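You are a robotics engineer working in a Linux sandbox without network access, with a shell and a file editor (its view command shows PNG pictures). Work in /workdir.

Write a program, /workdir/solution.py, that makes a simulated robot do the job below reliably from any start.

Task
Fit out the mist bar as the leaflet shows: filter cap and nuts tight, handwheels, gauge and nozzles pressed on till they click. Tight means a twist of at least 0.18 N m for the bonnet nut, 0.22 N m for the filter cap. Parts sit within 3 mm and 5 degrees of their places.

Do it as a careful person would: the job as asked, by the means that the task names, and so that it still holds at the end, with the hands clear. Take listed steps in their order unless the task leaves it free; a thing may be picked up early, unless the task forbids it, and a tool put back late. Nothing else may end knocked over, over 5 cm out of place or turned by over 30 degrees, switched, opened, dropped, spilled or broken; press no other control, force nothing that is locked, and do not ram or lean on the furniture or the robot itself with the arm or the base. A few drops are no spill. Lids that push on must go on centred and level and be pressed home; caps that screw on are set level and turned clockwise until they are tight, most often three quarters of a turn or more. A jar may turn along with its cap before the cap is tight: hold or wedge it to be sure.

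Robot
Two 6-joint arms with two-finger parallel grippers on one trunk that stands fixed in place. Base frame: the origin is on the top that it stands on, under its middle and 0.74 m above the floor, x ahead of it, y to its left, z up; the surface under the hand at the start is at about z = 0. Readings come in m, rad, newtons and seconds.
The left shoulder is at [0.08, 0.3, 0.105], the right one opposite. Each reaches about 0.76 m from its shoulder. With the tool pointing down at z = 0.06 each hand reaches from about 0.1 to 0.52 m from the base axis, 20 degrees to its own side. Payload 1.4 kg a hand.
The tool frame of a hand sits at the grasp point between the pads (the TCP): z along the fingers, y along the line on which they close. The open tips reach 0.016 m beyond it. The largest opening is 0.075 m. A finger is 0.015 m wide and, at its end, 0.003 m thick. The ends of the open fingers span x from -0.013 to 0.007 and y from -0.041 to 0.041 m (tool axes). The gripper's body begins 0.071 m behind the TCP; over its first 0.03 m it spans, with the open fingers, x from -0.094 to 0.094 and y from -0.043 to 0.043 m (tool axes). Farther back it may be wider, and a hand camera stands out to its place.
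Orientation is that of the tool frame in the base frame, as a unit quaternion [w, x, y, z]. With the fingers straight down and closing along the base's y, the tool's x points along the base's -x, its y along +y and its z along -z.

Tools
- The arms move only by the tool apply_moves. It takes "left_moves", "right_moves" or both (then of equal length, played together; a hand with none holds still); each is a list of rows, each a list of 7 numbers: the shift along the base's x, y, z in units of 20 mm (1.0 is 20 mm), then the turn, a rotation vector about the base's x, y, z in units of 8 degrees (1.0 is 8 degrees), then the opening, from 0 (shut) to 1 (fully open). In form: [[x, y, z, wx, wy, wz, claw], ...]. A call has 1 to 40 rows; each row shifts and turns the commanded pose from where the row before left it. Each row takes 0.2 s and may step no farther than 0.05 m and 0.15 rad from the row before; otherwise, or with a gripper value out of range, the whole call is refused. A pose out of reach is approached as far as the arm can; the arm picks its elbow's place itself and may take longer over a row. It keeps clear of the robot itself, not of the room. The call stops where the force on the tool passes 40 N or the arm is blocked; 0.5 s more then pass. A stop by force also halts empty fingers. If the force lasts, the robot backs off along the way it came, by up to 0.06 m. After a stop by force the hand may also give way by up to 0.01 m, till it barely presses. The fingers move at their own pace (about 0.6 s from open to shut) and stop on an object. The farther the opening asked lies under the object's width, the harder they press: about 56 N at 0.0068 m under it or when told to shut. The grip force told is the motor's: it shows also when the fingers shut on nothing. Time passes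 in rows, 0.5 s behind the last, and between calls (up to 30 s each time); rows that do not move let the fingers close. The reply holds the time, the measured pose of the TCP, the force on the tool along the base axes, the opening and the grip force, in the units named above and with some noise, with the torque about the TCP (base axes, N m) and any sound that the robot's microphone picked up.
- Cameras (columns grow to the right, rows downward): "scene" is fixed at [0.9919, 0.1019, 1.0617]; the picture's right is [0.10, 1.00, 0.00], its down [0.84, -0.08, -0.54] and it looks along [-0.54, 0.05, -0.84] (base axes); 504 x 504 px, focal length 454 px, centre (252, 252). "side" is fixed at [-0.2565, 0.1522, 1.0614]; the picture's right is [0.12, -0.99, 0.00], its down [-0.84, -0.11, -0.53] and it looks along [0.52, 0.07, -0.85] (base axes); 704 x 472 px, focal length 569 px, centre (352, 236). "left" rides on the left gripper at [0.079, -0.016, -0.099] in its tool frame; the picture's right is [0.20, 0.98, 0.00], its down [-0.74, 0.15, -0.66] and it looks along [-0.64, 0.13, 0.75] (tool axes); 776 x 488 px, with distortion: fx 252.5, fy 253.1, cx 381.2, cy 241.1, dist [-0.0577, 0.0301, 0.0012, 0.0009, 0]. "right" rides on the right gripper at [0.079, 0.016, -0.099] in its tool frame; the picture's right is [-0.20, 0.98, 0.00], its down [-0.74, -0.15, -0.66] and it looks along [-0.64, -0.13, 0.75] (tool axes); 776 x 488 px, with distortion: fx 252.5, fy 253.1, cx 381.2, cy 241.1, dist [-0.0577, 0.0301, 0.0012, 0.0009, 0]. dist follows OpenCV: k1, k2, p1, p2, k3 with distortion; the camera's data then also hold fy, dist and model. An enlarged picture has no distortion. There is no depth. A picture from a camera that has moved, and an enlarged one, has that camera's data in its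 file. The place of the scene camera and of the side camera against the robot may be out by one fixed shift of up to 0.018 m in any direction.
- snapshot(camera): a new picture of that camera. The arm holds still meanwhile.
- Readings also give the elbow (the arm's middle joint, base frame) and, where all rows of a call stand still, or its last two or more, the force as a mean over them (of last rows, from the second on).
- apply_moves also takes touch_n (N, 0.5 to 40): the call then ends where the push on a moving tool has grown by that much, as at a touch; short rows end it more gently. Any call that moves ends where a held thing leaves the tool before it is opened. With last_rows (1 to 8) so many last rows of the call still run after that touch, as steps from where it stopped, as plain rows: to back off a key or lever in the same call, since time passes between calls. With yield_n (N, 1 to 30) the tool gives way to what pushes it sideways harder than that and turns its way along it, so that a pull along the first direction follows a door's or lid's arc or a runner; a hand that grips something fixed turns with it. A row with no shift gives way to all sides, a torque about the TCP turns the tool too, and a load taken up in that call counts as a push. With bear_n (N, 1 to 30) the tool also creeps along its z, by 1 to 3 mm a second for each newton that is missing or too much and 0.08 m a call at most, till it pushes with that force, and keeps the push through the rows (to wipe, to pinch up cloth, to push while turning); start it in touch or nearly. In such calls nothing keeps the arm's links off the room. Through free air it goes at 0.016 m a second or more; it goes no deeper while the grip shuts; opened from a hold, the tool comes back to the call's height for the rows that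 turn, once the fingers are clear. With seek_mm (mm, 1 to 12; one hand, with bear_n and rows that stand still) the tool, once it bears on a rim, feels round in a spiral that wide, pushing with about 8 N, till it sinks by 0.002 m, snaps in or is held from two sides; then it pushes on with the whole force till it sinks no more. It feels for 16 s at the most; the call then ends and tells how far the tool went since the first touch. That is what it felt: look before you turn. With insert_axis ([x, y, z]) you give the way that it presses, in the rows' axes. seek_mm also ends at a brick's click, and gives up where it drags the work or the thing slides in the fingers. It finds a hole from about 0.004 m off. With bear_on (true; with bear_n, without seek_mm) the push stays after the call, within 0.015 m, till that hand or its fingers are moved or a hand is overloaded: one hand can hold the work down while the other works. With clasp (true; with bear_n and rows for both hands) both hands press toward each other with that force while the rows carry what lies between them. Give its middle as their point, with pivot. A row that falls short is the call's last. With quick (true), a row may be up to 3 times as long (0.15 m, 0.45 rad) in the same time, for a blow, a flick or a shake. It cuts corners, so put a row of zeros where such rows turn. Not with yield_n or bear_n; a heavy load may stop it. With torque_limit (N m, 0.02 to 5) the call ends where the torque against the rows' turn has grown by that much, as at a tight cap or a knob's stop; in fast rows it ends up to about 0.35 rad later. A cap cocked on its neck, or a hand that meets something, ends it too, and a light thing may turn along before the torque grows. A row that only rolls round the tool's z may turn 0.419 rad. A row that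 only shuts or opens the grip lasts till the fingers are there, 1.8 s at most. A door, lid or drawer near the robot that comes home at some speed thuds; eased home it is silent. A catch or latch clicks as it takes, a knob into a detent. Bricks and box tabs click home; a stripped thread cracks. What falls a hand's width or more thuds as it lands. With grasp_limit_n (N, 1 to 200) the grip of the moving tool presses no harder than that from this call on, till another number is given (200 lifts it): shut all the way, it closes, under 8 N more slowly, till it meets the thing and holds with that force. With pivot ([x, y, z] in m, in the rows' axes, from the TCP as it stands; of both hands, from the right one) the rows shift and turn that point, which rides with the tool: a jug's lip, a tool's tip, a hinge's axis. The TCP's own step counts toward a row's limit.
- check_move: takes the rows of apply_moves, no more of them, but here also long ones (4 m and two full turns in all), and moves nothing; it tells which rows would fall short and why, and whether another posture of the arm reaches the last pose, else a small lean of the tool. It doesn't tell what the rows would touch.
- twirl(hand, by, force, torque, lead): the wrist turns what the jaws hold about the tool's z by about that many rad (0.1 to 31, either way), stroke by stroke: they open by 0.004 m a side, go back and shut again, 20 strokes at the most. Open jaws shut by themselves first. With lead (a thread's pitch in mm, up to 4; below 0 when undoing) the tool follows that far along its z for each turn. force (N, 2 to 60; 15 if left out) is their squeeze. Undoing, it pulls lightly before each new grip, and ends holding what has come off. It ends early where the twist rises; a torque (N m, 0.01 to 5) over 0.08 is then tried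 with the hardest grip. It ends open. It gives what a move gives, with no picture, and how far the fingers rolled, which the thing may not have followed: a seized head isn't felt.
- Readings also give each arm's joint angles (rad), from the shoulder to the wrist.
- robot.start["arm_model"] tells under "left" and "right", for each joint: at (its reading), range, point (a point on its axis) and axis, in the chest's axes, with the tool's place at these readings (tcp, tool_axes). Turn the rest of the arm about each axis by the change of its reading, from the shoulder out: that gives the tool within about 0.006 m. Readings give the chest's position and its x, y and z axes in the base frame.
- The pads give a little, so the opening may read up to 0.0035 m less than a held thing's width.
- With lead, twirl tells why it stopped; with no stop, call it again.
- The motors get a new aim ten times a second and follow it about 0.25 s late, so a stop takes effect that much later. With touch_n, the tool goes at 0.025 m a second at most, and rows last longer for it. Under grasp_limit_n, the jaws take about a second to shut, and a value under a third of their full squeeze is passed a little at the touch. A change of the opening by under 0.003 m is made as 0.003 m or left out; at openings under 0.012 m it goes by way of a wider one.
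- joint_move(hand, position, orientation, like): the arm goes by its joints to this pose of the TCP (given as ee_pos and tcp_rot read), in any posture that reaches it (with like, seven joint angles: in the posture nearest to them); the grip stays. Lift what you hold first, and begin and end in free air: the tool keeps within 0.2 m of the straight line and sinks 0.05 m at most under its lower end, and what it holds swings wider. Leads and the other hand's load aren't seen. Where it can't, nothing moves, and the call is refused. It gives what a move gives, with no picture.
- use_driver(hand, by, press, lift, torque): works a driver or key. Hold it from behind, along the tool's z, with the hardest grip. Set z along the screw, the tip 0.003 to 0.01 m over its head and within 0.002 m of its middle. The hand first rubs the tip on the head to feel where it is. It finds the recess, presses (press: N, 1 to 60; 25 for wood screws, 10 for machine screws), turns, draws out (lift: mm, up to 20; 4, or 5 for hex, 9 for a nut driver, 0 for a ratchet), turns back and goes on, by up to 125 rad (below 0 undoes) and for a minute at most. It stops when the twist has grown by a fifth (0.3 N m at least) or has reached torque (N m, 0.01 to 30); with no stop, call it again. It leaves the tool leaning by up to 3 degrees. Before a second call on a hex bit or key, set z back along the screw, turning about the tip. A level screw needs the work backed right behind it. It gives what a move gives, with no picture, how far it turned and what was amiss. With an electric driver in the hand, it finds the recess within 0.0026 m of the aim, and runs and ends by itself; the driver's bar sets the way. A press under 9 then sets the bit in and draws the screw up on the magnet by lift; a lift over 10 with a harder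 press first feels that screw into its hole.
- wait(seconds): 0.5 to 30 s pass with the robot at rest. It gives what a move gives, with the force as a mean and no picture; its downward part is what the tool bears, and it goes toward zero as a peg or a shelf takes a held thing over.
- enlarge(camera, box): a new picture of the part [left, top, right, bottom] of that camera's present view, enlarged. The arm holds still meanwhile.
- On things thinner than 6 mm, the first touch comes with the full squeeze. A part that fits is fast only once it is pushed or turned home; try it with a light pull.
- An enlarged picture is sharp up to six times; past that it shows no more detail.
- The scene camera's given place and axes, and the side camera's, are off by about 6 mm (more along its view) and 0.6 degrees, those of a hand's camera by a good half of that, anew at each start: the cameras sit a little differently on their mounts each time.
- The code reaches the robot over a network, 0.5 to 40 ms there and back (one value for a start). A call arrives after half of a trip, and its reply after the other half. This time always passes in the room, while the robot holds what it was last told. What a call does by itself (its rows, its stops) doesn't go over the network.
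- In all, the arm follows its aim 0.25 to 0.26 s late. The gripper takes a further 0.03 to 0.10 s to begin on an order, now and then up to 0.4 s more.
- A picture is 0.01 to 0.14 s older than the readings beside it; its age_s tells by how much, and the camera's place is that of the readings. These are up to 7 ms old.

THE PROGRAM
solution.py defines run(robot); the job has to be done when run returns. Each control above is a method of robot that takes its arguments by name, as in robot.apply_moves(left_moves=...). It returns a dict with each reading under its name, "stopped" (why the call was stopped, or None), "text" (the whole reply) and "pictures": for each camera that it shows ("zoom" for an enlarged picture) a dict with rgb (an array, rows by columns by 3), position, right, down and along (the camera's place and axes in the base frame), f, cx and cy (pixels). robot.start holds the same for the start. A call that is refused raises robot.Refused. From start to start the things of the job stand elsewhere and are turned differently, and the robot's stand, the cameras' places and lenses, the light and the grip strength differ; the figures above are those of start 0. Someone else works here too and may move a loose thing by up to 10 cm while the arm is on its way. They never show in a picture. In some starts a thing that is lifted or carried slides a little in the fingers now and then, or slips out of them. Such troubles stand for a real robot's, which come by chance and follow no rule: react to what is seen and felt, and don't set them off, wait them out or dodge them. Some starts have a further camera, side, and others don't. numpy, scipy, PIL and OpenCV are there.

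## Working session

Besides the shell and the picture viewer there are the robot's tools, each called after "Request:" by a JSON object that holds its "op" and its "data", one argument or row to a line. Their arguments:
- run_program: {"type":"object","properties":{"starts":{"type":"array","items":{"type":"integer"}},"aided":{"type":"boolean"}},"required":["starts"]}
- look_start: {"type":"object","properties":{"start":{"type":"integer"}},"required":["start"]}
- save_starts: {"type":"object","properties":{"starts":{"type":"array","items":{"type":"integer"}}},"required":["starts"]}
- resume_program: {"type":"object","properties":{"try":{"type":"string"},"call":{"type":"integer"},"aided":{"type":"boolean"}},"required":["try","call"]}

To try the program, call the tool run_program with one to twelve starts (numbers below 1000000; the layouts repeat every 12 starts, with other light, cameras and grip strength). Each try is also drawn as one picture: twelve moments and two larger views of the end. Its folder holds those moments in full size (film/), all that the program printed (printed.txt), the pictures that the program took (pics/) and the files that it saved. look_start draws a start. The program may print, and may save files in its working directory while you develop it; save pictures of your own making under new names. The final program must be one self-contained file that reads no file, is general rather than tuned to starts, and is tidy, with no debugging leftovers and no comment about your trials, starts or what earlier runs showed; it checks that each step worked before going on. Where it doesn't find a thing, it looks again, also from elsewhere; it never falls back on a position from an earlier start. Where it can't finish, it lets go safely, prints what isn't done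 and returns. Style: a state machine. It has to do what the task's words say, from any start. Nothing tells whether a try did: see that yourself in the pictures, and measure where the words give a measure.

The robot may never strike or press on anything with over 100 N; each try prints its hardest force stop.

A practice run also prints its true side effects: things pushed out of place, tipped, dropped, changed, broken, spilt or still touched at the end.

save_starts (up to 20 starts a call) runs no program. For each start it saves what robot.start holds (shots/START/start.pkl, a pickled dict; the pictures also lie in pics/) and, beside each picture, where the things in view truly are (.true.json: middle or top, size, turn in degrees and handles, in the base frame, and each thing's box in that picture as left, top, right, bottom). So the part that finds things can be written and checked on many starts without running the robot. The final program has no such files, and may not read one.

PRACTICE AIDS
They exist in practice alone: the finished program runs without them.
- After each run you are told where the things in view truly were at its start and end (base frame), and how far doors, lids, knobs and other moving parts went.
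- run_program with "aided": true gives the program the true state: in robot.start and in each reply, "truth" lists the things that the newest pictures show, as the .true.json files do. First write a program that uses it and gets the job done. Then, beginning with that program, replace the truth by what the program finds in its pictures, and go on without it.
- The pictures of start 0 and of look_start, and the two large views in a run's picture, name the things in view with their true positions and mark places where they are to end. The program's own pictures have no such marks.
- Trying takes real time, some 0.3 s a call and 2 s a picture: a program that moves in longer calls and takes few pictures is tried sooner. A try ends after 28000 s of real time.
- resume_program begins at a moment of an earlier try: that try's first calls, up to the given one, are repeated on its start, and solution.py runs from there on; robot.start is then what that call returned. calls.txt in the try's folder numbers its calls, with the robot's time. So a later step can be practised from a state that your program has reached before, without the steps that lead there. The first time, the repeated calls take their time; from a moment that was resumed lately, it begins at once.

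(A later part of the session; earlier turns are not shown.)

```bash
cd /workdir; cat src/a_geom.py src/b_solids.py src/c_models.py
```

```text
import itertools
import math

import cv2
import numpy as np
from scipy.spatial import ConvexHull
from scipy.spatial.transform import Rotation

MM = 1e-3
DEG = math.pi / 180
UP = np.array([0.0, 0.0, 1.0])


# ---------------------------------------------------------------- geometry

def rot_x(a):
    c, s = math.cos(a), math.sin(a)
    return np.array([[1, 0, 0], [0, c, -s], [0, s, c]])


def rot_y(a):
    c, s = math.cos(a), math.sin(a)
    return np.array([[c, 0, s], [0, 1, 0], [-s, 0, c]])


def rot_z(a):
    c, s = math.cos(a), math.sin(a)
    return np.array([[c, -s, 0], [s, c, 0], [0, 0, 1]])


def rot_vec(v):
    return cv2.Rodrigues(np.asarray(v, float))[0]


def frame(rot=None, at=(0, 0, 0)):
    pose = np.eye(4)
    pose[:3, 3] = at
    if rot is not None:
        pose[:3, :3] = rot
    return pose


def inverse(pose):
    return frame(pose[:3, :3].T, -pose[:3, :3].T @ pose[:3, 3])


def carry(pose, points):
    return np.asarray(points) @ pose[:3, :3].T + pose[:3, 3]


def shifted(pose, by):
    return frame(pose[:3, :3], pose[:3, 3] + by)


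def step_between(a, b):
    """The shift and the turn (in outer axes, about a's origin) that take pose a to pose b."""
    return np.r_[b[:3, 3] - a[:3, 3], Rotation.from_matrix(b[:3, :3] @ a[:3, :3].T).as_rotvec()]


def stepped(pose, step):
    return frame(rot_vec(step[3:]) @ pose[:3, :3], pose[:3, 3] + step[:3])


def norm(v):
    return float(np.linalg.norm(v))


def unit(v):
    return np.asarray(v, float) / max(norm(v), 1e-12)


def angle_between(a, b):
    return math.acos(np.clip(unit(a) @ unit(b), -1, 1))


def turn_onto(a, b):
    """The least rotation that takes direction a to direction b."""
    axis = np.cross(a, b)
    if norm(axis) < 1e-9:
        axis = np.cross(a, [0.3, 0.5, 0.8])
    return rot_vec(unit(axis) * angle_between(a, b))


def wrap(a):
    return (a + math.pi) % (2 * math.pi) - math.pi


# ---------------------------------------------------------------- solids

COLOURS = {
    "table": (145, 180, 150), "plate": (170, 175, 185), "grey": (100, 108, 120), "bore": (48, 50, 60),
    "black": (48, 52, 53), "black top": (78, 78, 86), "rubber": (25, 25, 28), "finger": (62, 64, 68),
    "white": (220, 224, 230), "paper": (225, 225, 220), "steel": (185, 185, 182), "mesh": (125, 132, 138),
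    "chrome": (115, 135, 115), "wood": (205, 165, 120), "wood side": (125, 100, 65), "hose": (45, 85, 60),
    "green": (60, 170, 110), "green side": (25, 95, 55), "red": (220, 65, 65), "red side": (140, 45, 35),
    "blue": (50, 105, 220), "blue bore": (25, 60, 140), "orange": (228, 120, 50), "orange bore": (150, 60, 15),
    "brass": (175, 135, 20), "brass bore": (85, 70, 15), "yellow": (205, 180, 45), "unknown": (0, 0, 0),
}
PAINT = {name: i for i, name in enumerate(COLOURS)}
PALETTE = np.array(list(COLOURS.values()), float)


class Lathe:
    """A turned shape. Its outline (radius and height in mm, paint of the face that begins there)
    runs outward along the bottom, up the side and inward along the top."""

    def __init__(self, outline, pose=None):
        self.pose = np.eye(4) if pose is None else pose
        self.rz = np.array([p[:2] for p in outline], float) * MM
        paints = itertools.accumulate((p[2:] for p in outline[:-1]), lambda last, new: new or last)
        self.paint = np.array([PAINT[p[0]] for p in paints])
        low, high = self.rz[:, 1].min(), self.rz[:, 1].max()
        self.middle = np.array([0, 0, (low + high) / 2])
        self.reach = float(np.hypot(self.rz[:, 0], self.rz[:, 1] - self.middle[2]).max())
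        self.drums = []
        for (r0, z0), (r1, z1) in zip(self.rz, self.rz[1:]):
            if z1 > z0 and z1 > (self.drums[-1][2] if self.drums else low):
                if self.drums and abs(max(r0, r1) - self.drums[-1][0]) < 1.6 * MM:
                    self.drums[-1] = (max(r0, r1, self.drums[-1][0]), self.drums[-1][1], z1)
                else:
                    self.drums.append((max(r0, r1), z0, z1))

    def hit(self, eye, rays):
        """How far each ray from the eye runs to the surface, and the paint there."""
        (r0, z0), (dr, dz) = self.rz[:-1].T, np.diff(self.rz, axis=0).T
        flat = np.abs(dz) < 1e-9
        slope = dr / np.where(flat, 1, dz)
        rise = np.where(np.abs(rays[:, 2:]) < 1e-9, 1e-9, rays[:, 2:])
        spread, lean, out = (rays[:, :2] ** 2).sum(1)[:, None], (rays[:, :2] @ eye[:2])[:, None], eye[:2] @ eye[:2]
        r_eye = r0 + slope * (eye[2] - z0)
        a, b = spread - (slope * rise) ** 2, lean - r_eye * slope * rise
        root = b * b - a * (out - r_eye ** 2)
        run = (-b - np.sign(dz) * np.sqrt(np.maximum(root, 0))) / np.where(np.abs(a) < 1e-12, 1e-12, a)
        run = np.where(flat, (z0 - eye[2]) / rise, run)
        radius = np.sqrt(np.maximum(out + 2 * lean * run + spread * run * run, 0))
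        along = np.where(flat, (radius - r0) / np.where(flat, dr, 1), (eye[2] + run * rise - z0) / np.where(flat, 1, dz))
        run = np.where((flat | (root > 0)) & (along >= 0) & (along <= 1) & (run > 0), run, np.inf)
        return run.min(1), self.paint[run.argmin(1)]

    def contours(self, eye):
        """Points and tangents along every rim and every side of the outline seen from the eye."""
        rims = self.rz[self.rz[:, 0] > 0]
        turn = (np.arange(48) + 0.5) * (2 * math.pi / 48)
        c, s = np.cos(turn), np.sin(turn)
        points = np.stack(np.broadcast_arrays(rims[:, :1] * c, rims[:, :1] * s, rims[:, 1:]), -1).reshape(-1, 3)
        tangents = np.stack(np.broadcast_arrays(-rims[:, :1] * s, rims[:, :1] * c, 0), -1).reshape(-1, 3) * (2 * math.pi / 48)
        start, span = self.rz[:-1], np.diff(self.rz, axis=0)
        start, span = start[span[:, 1] > 1.2 * MM], span[span[:, 1] > 1.2 * MM]
        cosine = (start[:, 0] + span[:, 0] / span[:, 1] * (eye[2] - start[:, 1])) / max(norm(eye[:2]), 1e-9)
        turn = math.atan2(eye[1], eye[0]) + np.arccos(np.clip(cosine, -1, 1))[:, None] * [1, -1]
        way = np.stack([np.cos(turn), np.sin(turn), np.ones_like(turn)], -1)
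        start, span = way * start[:, None, [0, 0, 1]], way * span[:, None, [0, 0, 1]]
        part = (np.arange(12) + 0.5)[:, None] / 12
        points = np.r_[points, (start[:, :, None] + span[:, :, None] * part).reshape(-1, 3)]
        return points, np.r_[tangents, np.repeat(span.reshape(-1, 3), 12, 0) / 12]


class Hull:
    """A convex block, given by its corners in mm."""

    def __init__(self, corners, paint, pose=None):
        self.pose = np.eye(4) if pose is None else pose
        self.corners = np.array(corners, float) * MM
        self.paint = PAINT[paint]
        hull = ConvexHull(self.corners)
        self.planes = np.unique(hull.equations.round(7), axis=0)
        self.edges = np.array([np.delete(hull.simplices[i], k) for i, others in enumerate(hull.neighbors)
                               for k, j in enumerate(others) if i < j and hull.equations[i, :3] @ hull.equations[j, :3] < 0.99])
        self.middle = (self.corners.min(0) + self.corners.max(0)) / 2
        self.reach = float(np.linalg.norm(self.corners - self.middle, axis=1).max())

    def hit(self, eye, rays):
        facing = rays @ self.planes[:, :3].T
        facing = np.where(np.abs(facing) < 1e-12, 1e-12, facing)
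        run = -(self.planes[:, :3] @ eye + self.planes[:, 3]) / facing
        enter, leave = np.where(facing < 0, run, 0).max(1), np.where(facing > 0, run, np.inf).min(1)
        return np.where((enter < leave) & (enter > 0), enter, np.inf), np.full(len(rays), self.paint)

    def contours(self, eye):
        start, span = self.corners[self.edges[:, 0]], np.diff(self.corners[self.edges], axis=1)[:, 0]
        part = (np.arange(96) + 0.5)[:, None] / 96
        return (start[:, None] + span[:, None] * part).reshape(-1, 3), np.repeat(span, 96, 0) / 96


class Body:
    """Solids that move as one, and their pose in the base frame."""

    def __init__(self, solids, pose):
        self.solids, self.pose = solids, pose


def block(x, y, z, paint):
    return Hull(list(itertools.product(x, y, z)), paint)


def rod(radius, start, end, paint):
    start, end = np.array(start, float), np.array(end, float)
    length = norm(end - start)
    outline = [(0, 0, paint), (radius, 0), (radius, length), (0, length)]
    return Lathe(outline, frame(turn_onto(UP, end - start), start * MM))


def at_mm(x, y, z=0.0):
    return frame(None, np.array([x, y, z]) * MM)


# ---------------------------------------------------------------- the things of the job (sizes in mm)

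class Kind:
    """A kind of part: its shape, the round stretches (radius, from, to) by which it can be gripped,
    and the tilt and height of its foot when it lies on its side."""

    def __init__(self, name, outline, holds, lying):
        self.name, self.solids = name, [Lathe(outline)]
        self.radius, self.height = self.solids[0].rz.max(0)
        self.holds = np.array(holds) * MM
        self.lying = (lying[0] * DEG, lying[1] * MM)


def nozzle(colour):
    outline = [(0, 0, "black"), (4, 0), (5, 1), (5, 14), (8, 14), (8, 18), (5.9, 20), (5.9, 59.7, colour), (10, 59.7),
               (10, 72.5), (5, 78), (2.6, 78, "brass"), (1.6, 80), (0, 80)]
    return Kind(colour + " nozzle", outline, [(5.9, 23, 57)], (87.4, 7.3))


SCREEN = Kind("filter screen", [(0, 0, "yellow"), (15, 0), (15.4, 0.5), (15.4, 6.8), (14.6, 6.8, "mesh"), (14.6, 55.3, "yellow"),
                                (15.4, 55.3), (15.4, 61.5), (15, 62), (11.3, 62, "brass bore"), (11.3, 55, "bore"), (11.3, 20), (0, 20)],
              [(15, 8, 62)], (90, 15.4))
RING = Kind("sealing ring", [(22, 0, "green side"), (26.7, 0), (27.4, 0.7), (27.4, 5.3, "green"), (26.7, 6), (22.7, 6),
                             (22, 5.3, "green side"), (22, 0)], [(27.4, 0, 6)], (90, 27.4))
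CAP = Kind("filter cap", [(22, 0, "black"), (27.2, 0), (27.2, 29), (26.7, 29), (26.7, 33.3, "black top"), (25.5, 34.8), (0, 34.8)],
           [(27.2, 0, 33)], (90, 27.2))
CARTRIDGE = Kind("cartridge", [(0, 0, "steel"), (7, 0), (8, 1), (8, 6.3, "rubber"), (8, 8.2, "steel"), (8, 18.2, "rubber"),
                               (8, 20.1, "steel"), (8, 25.6, "brass"), (11.3, 25.6), (11.3, 28.7), (5.9, 28.7), (5.9, 56.7),
                               (4.6, 58), (0, 58)], [(5.9, 32, 57)], (82.6, 7.9))
NUT = Kind("bonnet nut", [(13, 0, "black"), (18.2, 0), (18.2, 11), (17.8, 11), (17.8, 14.8, "black top"), (6.6, 15.1, "black"),
                          (6.6, 12), (13, 12), (13, 0)], [(18.1, 0, 15)], (90, 18.1))
WHEEL = Kind("handwheel", [(6, 0, "red side"), (19, 0), (18.9, 12.4, "red"), (8, 14.7, "white"), (0, 14.7)],
             [(19, 0, 12.4)], (90, 19))
GAUGE = Kind("gauge", [(0, 0, "brass"), (3.8, 0), (4.8, 1), (4.8, 15.4), (7.9, 15.4), (7.9, 29.4, "chrome"), (20.8, 29.4),
                       (20.8, 45.3, "grey"), (18.5, 46.7, "white"), (0, 46.7)], [(20.8, 29.4, 45.3)], (90, 20.8))
BLUE, ORANGE = nozzle("blue"), nozzle("orange")

FILTER_AT, GAUGE_AT = (-135, 0), (-67, 0)
VALVES_AT = [(70 * i, 0) for i in range(4)]
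NOZZLES_AT = [((70 * i, 66), kind) for i, kind in enumerate((BLUE, ORANGE, ORANGE, BLUE))]


def post(at, body, shoulder_z, neck, top, bore, depth, paint="grey"):
    inner = "bore" if paint == "grey" else paint + " bore"
    return Lathe([(0, 9.6, "grey"), (body, 9.6), (body, shoulder_z - 0.6), (body - 0.6, shoulder_z), (neck, shoulder_z + 0.01, paint),
                  (neck, top - 0.6), (neck - 0.6, top), (bore + 1.3, top), (bore, top - 1.3, inner), (bore, top - depth),
                  (0, top - depth)], at_mm(*at))


BAR = [block((-179.5, 249.5), (-40, 94), (0, 9.6), "plate"), rod(11.3, (-135, 0, 22.1), (235, 0, 22.1), "grey"),
       post(FILTER_AT, 27.7, 64.5, 21.5, 84, 16.3, 45), post(GAUGE_AT, 12.7, 39, 11, 54, 5.3, 14, "brass"),
       *(post(at, 16.7, 50.5, 12.4, 64, 8.4, 20) for at in VALVES_AT),
       *(post(at, 11.7, 32, 11, 48, 5.3, 14, kind.name.split()[0]) for at, kind in NOZZLES_AT),
       *(rod(7.3, (x, 10, 20.3), (x, 66, 20.3), "grey") for x, _ in VALVES_AT)]
HOSE = [rod(9, a, b, "hose") for a, b in itertools.pairwise(
    [(-135, 20, 22), (-137, 65, 21), (-152, 100, 15), (-185, 155, 9), (-205, 220, 9), (-212, 340, 9)])]
LEAFLET = [Hull(list(itertools.product((-208, 208), (0, 4), (0, 298))), "paper", frame(rot_x(-30.2 * DEG), (0, 0, 7 * MM)))]
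BIG_RACK = [block((-90, 90), (-56, 56), (0, 24), "wood")]
SMALL_RACK = [block((-72, 72), (-29, 29), (0, 20), "wood")]
PEG = [Lathe([(0, 20, "wood side"), (25, 20), (25, 28), (18.8, 28), (18.8, 33, "wood"), (17.8, 34), (0, 34)])]

FINGER_CUTS = ((14.2, 5.6, -6.5, -0.1, 2.9), (-12.6, 5.7, -29.6, 0.7, 7.7), (-56, 6.1, -66.9, 3.5, 25.6))
FINGERS = [[[(x, side * y, z) for z, front, back, inner, outer in FINGER_CUTS[k:k + 2] for x in (front, back) for y in (inner, outer)]
            for k in (0, 1)] for side in (1, -1)]
FINGERS = [[Hull(corners, "finger") for corners in finger] for finger in FINGERS]
PALM = [block((-97, 10), (-70, 70), (-95, -55), "unknown")]


def hand_bodies(pose, gap):
    return [Body(FINGERS[0], pose @ frame(None, (0, gap / 2, 0))), Body(FINGERS[1], pose @ frame(None, (0, -gap / 2, 0))),
            Body(PALM, pose)]
```

```bash
cd /workdir; cat src/d_view.py src/e_kin.py src/f_room.py
```

```text
# ---------------------------------------------------------------- pictures

class View:
    """An undistorted picture and the pose of the camera that took it."""

    def __init__(self, picture, pose):
        self.rgb = picture["rgb"].astype(np.float32)
        self.height, self.width = self.rgb.shape[:2]
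        self.f, self.centre = picture["f"], np.array([picture["cx"], picture["cy"]]) - 0.5
        self.pose = pose

    def project(self, points):
        local = carry(inverse(self.pose), np.atleast_2d(points))
        return local[:, :2] / np.maximum(local[:, 2:], 1e-3) * self.f + self.centre, local[:, 2]

    def rays(self, pixels):
        local = np.c_[(np.atleast_2d(pixels) - self.centre) / self.f, np.ones(len(np.atleast_2d(pixels)))]
        return local / np.linalg.norm(local, axis=1)[:, None] @ self.pose[:3, :3].T

    def on_level(self, pixels, height):
        rays = self.rays(pixels)
        return self.pose[:3, 3] + rays * ((height - self.pose[2, 3]) / np.minimum(rays[:, 2], -1e-3))[:, None]

    def shows(self, pixels, rim=3):
        return ((pixels > rim) & (pixels < np.array([self.width, self.height]) - 1 - rim)).all(-1)

    def read(self, pixels, image=None):
        grid = pixels.reshape(len(pixels), -1, 2).astype(np.float32)
        found = cv2.remap(self.rgb if image is None else image, grid, None, cv2.INTER_LINEAR, borderMode=cv2.BORDER_REPLICATE)
        return found.reshape(*pixels.shape[:-1], -1)

    def cast(self, pixels, bodies):
        """Distance, paint and number of the body that each pixel should show (-1 for the table)."""
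        rays, eye = self.rays(pixels), self.pose[:3, 3]
        run = np.where(rays[:, 2] < -0.02, -eye[2] / np.minimum(rays[:, 2], -0.02), 9.0)
        paint, owner = np.where(run < 9, PAINT["table"], PAINT["unknown"]), np.full(len(rays), -1)
        for number, body in enumerate(bodies):
            for solid in body.solids:
                pose = body.pose @ solid.pose
                toward = carry(pose, solid.middle) - eye
                near = np.flatnonzero(rays @ toward >= math.sqrt(max(toward @ toward - solid.reach ** 2, 0)) - (norm(toward) < solid.reach))
                if len(near):
                    far, painted = solid.hit((eye - pose[:3, 3]) @ pose[:3, :3], rays[near] @ pose[:3, :3])
                    first = far < run[near] + 0.2 * MM * (owner[near] < 0)
                    near = near[first]
                    run[near], paint[near], owner[near] = far[first], painted[first], number
        return run, paint, owner


class Outline:
    """The edges that a body should show in a view: where they are and how the colour changes across them."""

    def __init__(self, view, body, others, spacing=5.0):
        points, tangents = contours_of(body, view.pose[:3, 3])
        pixels, depth = view.project(points)
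        along = view.project(points + tangents * 0.1)[0] - pixels
        length = np.maximum(np.linalg.norm(along, axis=1), 1e-9)
        stride = np.clip(np.round(spacing / (10 * length)), 1, 6).astype(int)
        index = np.flatnonzero(view.shows(pixels) & (depth > 0.02) & (np.arange(len(points)) % stride == 0))
        across = along[index, ::-1] * [1, -1] / length[index, None]
        run, paint, owner = view.cast(np.r_[pixels[index] - 0.7 * across, pixels[index] + 0.7 * across], [body] + others)
        run, paint, owner = run.reshape(2, -1), paint.reshape(2, -1), owner.reshape(2, -1)
        far = np.linalg.norm(points[index] - view.pose[:3, 3], axis=1)
        slack = 1.5 * MM + 3 * far / view.f
        seen = (owner == 0).any(0) & (run > far - slack - 4 * MM * (owner == 0)).all(0)
        change = PALETTE[paint[1]] - PALETTE[paint[0]]
        keep = seen & (np.linalg.norm(change, axis=1) > 35) & (paint != PAINT["unknown"]).all(0)
        self.index, self.across, self.change, self.paint = index[keep], across[keep], change[keep], paint[:, keep]
        self.points, self.pixels = points[self.index], pixels[self.index]
        self.weight = np.minimum(10 * length[self.index] * stride[self.index] / spacing, 1.0)

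    def response(self, before, after):
        """How well a step between two colours agrees with the change expected at each point (0 to 1)."""
        shape = (len(self.change),) + (1,) * (before.ndim - 2) + (3,)
        expected = self.change.reshape(shape)
        size = np.linalg.norm(expected, axis=-1)
        step = after - before
        agree = np.maximum((step * expected).sum(-1) / size, 0)
        return agree ** 3 / np.maximum((step * step).sum(-1), 1) / size

    def best_shift(self, view, reach):
        """The shift in the picture, within a reach in pixels, at which the outline as a whole fits best."""
        step = max(1.0, reach / 12)
        image = cv2.GaussianBlur(view.rgb, (0, 0), 0.7 * step)
        span = np.arange(-12, 13) * step
        shifts = np.stack(np.meshgrid(span, span), -1).reshape(-1, 2)
        shifts = shifts[np.linalg.norm(shifts, axis=1) <= reach]
        at, across = self.pixels[:, None] + shifts, self.across[:, None] * (1 + step)
        fit = np.minimum(self.response(view.read(at - across, image), view.read(at + across, image)), 0.6)
        return shifts[np.argmax(self.weight @ fit * (1 - 0.15 * (shifts ** 2).sum(1) / reach ** 2))]

    def search(self, view, reach):
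        """How far across the outline the picture's edge lies at each point, and how clear it is."""
        span = np.arange(-math.ceil(reach) - 2, math.ceil(reach) + 3)
        at = self.pixels[:, None] + self.across[:, None] * span[:, None]
        side = self.across[:, None, ::-1] * [1, -1]
        line = (view.read(at) + view.read(at + side) + view.read(at - side)) / 3
        fit = self.response(line[:, :-2], line[:, 2:])
        inner = fit[:, 1:-1]
        peaks = np.where((inner >= fit[:, :-2]) & (inner > fit[:, 2:]), np.minimum(inner, 0.5), 0)
        best = np.argmax(peaks * np.exp(-0.5 * (span[2:-2] / reach) ** 2), axis=1)
        rows = np.arange(len(best))
        a, b, c = fit[rows, best], fit[rows, best + 1], fit[rows, best + 2]
        offset = span[2:-2][best] + np.clip(0.5 * (a - c) / np.minimum(a - 2 * b + c, -1e-6), -0.5, 0.5)
        return offset, np.clip((peaks[rows, best] - 0.06) / 0.14, 0, 1)


def contours_of(body, eye):
    points, tangents = [], []
    for solid in body.solids:
        pose = body.pose @ solid.pose
        p, t = solid.contours((eye - pose[:3, 3]) @ pose[:3, :3])
        points.append(carry(pose, p))
        tangents.append(t @ pose[:3, :3].T)
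    return np.concatenate(points), np.concatenate(tangents)


class Fit:
    """Moves a body till its outline lies on the picture's edges. `doubt` is the covariance of its
    pose beforehand (shift, then turn about its origin). Gives the pose, the share of the outline
    that was found (`match`) and what the picture alone tells about the pose (`knowledge`, an
    information matrix, and `evidence`, its product with the step from the pose beforehand)."""

    def __init__(self, view, body, others, doubt, reach, shift=True):
        self.pose, self.match, self.points, self.knowledge = body.pose, 0.0, 0, np.zeros((6, 6))
        self.evidence = np.zeros(6)
        moving, firmness = Body(body.solids, body.pose), np.linalg.inv(doubt)
        outline = Outline(view, moving, others)
        if len(outline.index) < 8:
            return
        scale = view.f / np.median(view.project(outline.points)[1])
        pixels = max(reach * scale, 2.0)
        if shift and pixels > 5:
            offset = outline.across @ outline.best_shift(view, pixels)
            self.solve(view, moving, body.pose, firmness, outline, offset, outline.weight, 2.0)
            pixels = max(pixels / 2.5, 4.0)
        for size in (pixels, pixels * 0.7, max(pixels * 0.4, 2.5), 2.5, 2.0):
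            outline = Outline(view, moving, others)
            if len(outline.index) < 8:
                return
            offset, clear = outline.search(view, size)
            left = self.solve(view, moving, body.pose, firmness, outline, offset, clear * outline.weight, max(size / 3, 0.7))
        good = clear * (np.abs(left) < max(1.2, 0.5 * MM * scale))
        self.pose, self.points = moving.pose, float(outline.weight @ good)
        self.match = self.points / outline.weight.sum()
        self.outline, self.left, self.clear = outline, left, clear

    def solve(self, view, moving, start, firmness, outline, offset, weight, spread):
        pixels, depth = view.project(outline.points)
        pull = np.c_[outline.across, -((pixels - view.centre) * outline.across).sum(1) / view.f]
        pull = pull * (view.f / depth)[:, None] @ view.pose[:3, :3].T
        slope = np.c_[pull, np.cross(outline.points - moving.pose[:3, 3], pull)]
        done, step = step_between(start, moving.pose), np.zeros(6)
        trust = weight / max(1.0, math.sqrt(weight.sum() / 20)) / max(spread, 0.15 * MM * view.f / np.median(depth)) ** 2
        for _ in range(5):
            robust = trust / (1 + ((offset - slope @ step) / spread) ** 2) ** 1.5
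            self.knowledge = slope.T @ (slope * robust[:, None])
            step = np.linalg.solve(self.knowledge + firmness, slope.T @ (robust * offset) - firmness @ done)
        self.evidence = (self.knowledge + firmness) @ (done + step)
        moving.pose = stepped(moving.pose, step)
        return offset - slope @ step


def doubt_of(shift, turn):
    return np.diag(np.r_[np.broadcast_to(shift, 3), np.broadcast_to(turn, 3)] ** 2)


# ---------------------------------------------------------------- the arm's build

SIDES = {"left": 1.0, "right": -1.0}
LINKS = np.array([[0.06, 0.3, 0.105], [0.02, 0, 0], [0, 0, 0.264], [-0.06, 0, 0.245], [0, 0, 0.0741], [0, 0, 0]])
AXES = (2, 1, 1, 1, 0, 2)
TCP = np.array([0.044, 0, 0.1661])
LOWEST = np.array([-2.55, -1.5, 0.42, -1.49, -1.49, -2.0])
HIGHEST = np.array([2.55, 2.0, 3.0, 1.49, 1.49, 2.0])


def turns(axis, angles):
    """Rotations about one of the three axes, for an array of angles."""
    angles = np.asarray(angles, float)
    rot = np.zeros(angles.shape + (3, 3))
    i, j = (axis + 1) % 3, (axis + 2) % 3
    rot[..., axis, axis] = 1
    rot[..., i, i] = rot[..., j, j] = np.cos(angles)
    rot[..., j, i] = np.sin(angles)
    rot[..., i, j] = -rot[..., j, i]
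    return rot


def frames(rots, ats):
    poses = np.zeros(np.broadcast_shapes(np.shape(rots)[:-2], np.shape(ats)[:-1]) + (4, 4))
    poses[..., :3, :3], poses[..., :3, 3], poses[..., 3, 3] = rots, ats, 1
    return poses


def shoulder(side):
    return LINKS[0] * [1, SIDES[side], 1]


def link_poses(side, joints):
    """The poses of the six links and of the tool, for one set of joint angles or many."""
    poses = [frames(turns(2, joints[..., 0]), shoulder(side))]
    for i in range(1, 6):
        poses.append(poses[-1] @ frames(turns(AXES[i], joints[..., i]), LINKS[i]))
    return poses + [poses[-1] @ frame(None, TCP)]


def tool_pose(side, joints):
    return link_poses(side, joints)[-1]


def jacobian(side, joints):
    poses = link_poses(side, joints)
    axes = np.array([pose[:3, axis] for pose, axis in zip(poses, AXES)])
    return np.c_[np.cross(axes, [poses[-1][:3, 3] - pose[:3, 3] for pose in poses[:6]]), axes].T


def solve_joints(side, poses):
    """The joint angles for tool poses, and how far inside the joints' ranges they are (below 0: out of reach)."""
    rot = poses[..., :3, :3]
    wrist = poses[..., :3, 3] - rot @ TCP - shoulder(side)
    swing = np.arctan2(wrist[..., 1], wrist[..., 0])
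    rest = turns(2, -swing) @ rot
    pitch = np.arctan2(rest[..., 0, 2], rest[..., 2, 2]) % (2 * math.pi)
    out = np.hypot(wrist[..., 0], wrist[..., 1]) - LINKS[1, 0] - LINKS[4, 2] * np.sin(pitch)
    up = wrist[..., 2] - LINKS[4, 2] * np.cos(pitch)
    upper, fore = LINKS[2, 2], norm(LINKS[3])
    cosine = (out * out + up * up - upper ** 2 - fore ** 2) / (2 * upper * fore)
    bend = np.arccos(np.clip(cosine, -1, 1))
    lift = np.arctan2(out, up) - np.arctan2(fore * np.sin(bend), upper + fore * np.cos(bend))
    elbow = bend + math.atan2(-LINKS[3, 0], LINKS[3, 2])
    joints = np.stack([swing, lift, elbow, pitch - lift - elbow, np.arcsin(np.clip(-rest[..., 1, 2], -1, 1)),
                       np.arctan2(rest[..., 1, 0], rest[..., 1, 1])], -1)
    return joints, np.minimum(joints - LOWEST, HIGHEST - joints).min(-1) - np.maximum(np.abs(cosine) - 1, 0)


# ---------------------------------------------------------------- clearance

def balls_along(start, end, radius, last=None):
    """Balls (middle and radius, from mm) that fill a rod or a cone."""
    last = radius if last is None else last
    count = 1 + math.ceil(norm(np.subtract(end, start)) / max(0.55 * (radius + last), 3.5))
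    return np.linspace([*start, radius], [*end, last], count) * MM


FINGER_BALLS = np.concatenate([
    balls_along((6.5, 1.5, 14.5), (6.5, 2.5, -5), 1.6, 2.6), balls_along((0, 1.5, 14.5), (-3, 2.5, -5), 1.6, 2.6),
    balls_along((-6.5, 1.5, 14.5), (-23, 2.5, -5), 1.6, 2.6), balls_along((5, 4, -10), (4, 6, -25), 4, 6),
    balls_along((-25, 4, -10), (-36, 6, -25), 4, 6), balls_along((-10, 4, -10), (-16, 6, -25), 4, 6),
    balls_along((2, 9, -35), (0, 15, -54), 9, 14), balls_along((-44, 8, -36), (-88, 8, -60), 8, 7),
    balls_along((-25, 15, -52), (-60, 15, -56), 14, 12), balls_along((6, 27, -60), (-88, 22, -61), 6)])
PALM_BALLS = np.concatenate([
    *(balls_along((x, -34, -80), (x, 34, -80), 14) for x in (-6, -32, -58, -81)),
    balls_along((-44, 0, -105), (-44, 0, -150), 31), balls_along((-80, 0, -100), (-80, 0, -106), 17)])
CAMERA_BALLS = np.concatenate([balls_along((-5, 4, -119), (72, 15, -112), 7), [[0.086, 0.017, -0.108, 0.016]]])
ARM_BALLS = ((1, balls_along((0, 0, 60), (0, 0, 264), 42)), (2, balls_along((-55, 0, 30), (-60, 0, 245), 36)),
             (3, balls_along((0, 0, 0), (0, 0, 74), 40)))


def hand_balls(side, gap):
    finger = FINGER_BALLS + [0, gap / 2, 0, 0]
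    return np.r_[finger, finger * [1, -1, 1, 1], PALM_BALLS, CAMERA_BALLS * [1, -SIDES[side], 1, 1]]


def placed(poses, balls):
    """Balls carried to each of the poses."""
    middles = balls[:, :3] @ np.swapaxes(poses[..., :3, :3], -1, -2) + poses[..., None, :3, 3]
    return np.concatenate([middles, np.broadcast_to(balls[:, 3:], middles.shape[:-1] + (1,))], -1)


def arm_balls(side, joints, tool_balls):
    poses = link_poses(side, joints)
    return np.concatenate([placed(poses[-1], tool_balls)] + [placed(poses[i], balls) for i, balls in ARM_BALLS], -2)


class Obstacle:
    """A box (three half sizes) or a drum about its z (radius and half height), with a margin for doubt."""

    def __init__(self, pose, half, margin=0.0):
        self.pose, self.half, self.margin = pose, np.array(half, float), margin
        self.extent = np.abs(pose[:3, :3]) @ self.half[[0, -2, -1]] + margin

    def distance(self, points):
        local = (points - self.pose[:3, 3]) @ self.pose[:3, :3]
        if len(self.half) == 2:
            local = np.c_[np.hypot(local[:, 0], local[:, 1]), local[:, 2]]
        over = np.abs(local) - self.half
        return np.linalg.norm(np.maximum(over, 0), axis=1) + np.minimum(over.max(1), 0) - self.margin


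def obstacles_of(body, margin=0.0):
    found = []
    for solid in body.solids:
        pose = body.pose @ solid.pose
        if isinstance(solid, Hull):
            found.append(Obstacle(pose @ frame(None, solid.middle), np.ptp(solid.corners, axis=0) / 2, margin))
        else:
            found += [Obstacle(pose @ frame(None, (0, 0, (low + high) / 2)), (radius, (high - low) / 2), margin)
                      for radius, low, high in solid.drums]
    return found


def clearance(balls, obstacles, most=0.03):
    """The least distance between each set of balls and the obstacles, up to `most`."""
    flat = balls.reshape(-1, 4)
    least = np.full(len(flat), most)
    low, high = (flat[:, :3] - flat[:, 3:] - most).T.copy(), (flat[:, :3] + flat[:, 3:] + most).T.copy()
    lowest, highest = low.min(1), high.max(1)
    for obstacle in obstacles:
        a, b = obstacle.pose[:3, 3] - obstacle.extent, obstacle.pose[:3, 3] + obstacle.extent
        if (b < lowest).any() or (a > highest).any():
            continue
        near = np.flatnonzero((low[0] < b[0]) & (high[0] > a[0]) & (low[1] < b[1]) & (high[1] > a[1]) & (low[2] < b[2]))
        if len(near):
            least[near] = np.minimum(least[near], obstacle.distance(flat[near, :3]) - flat[near, 3])
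    return least.reshape(balls.shape[:-1]).min(-1)


def height_over_table(balls):
    return (balls[..., 2] - balls[..., 3]).min(-1)
```

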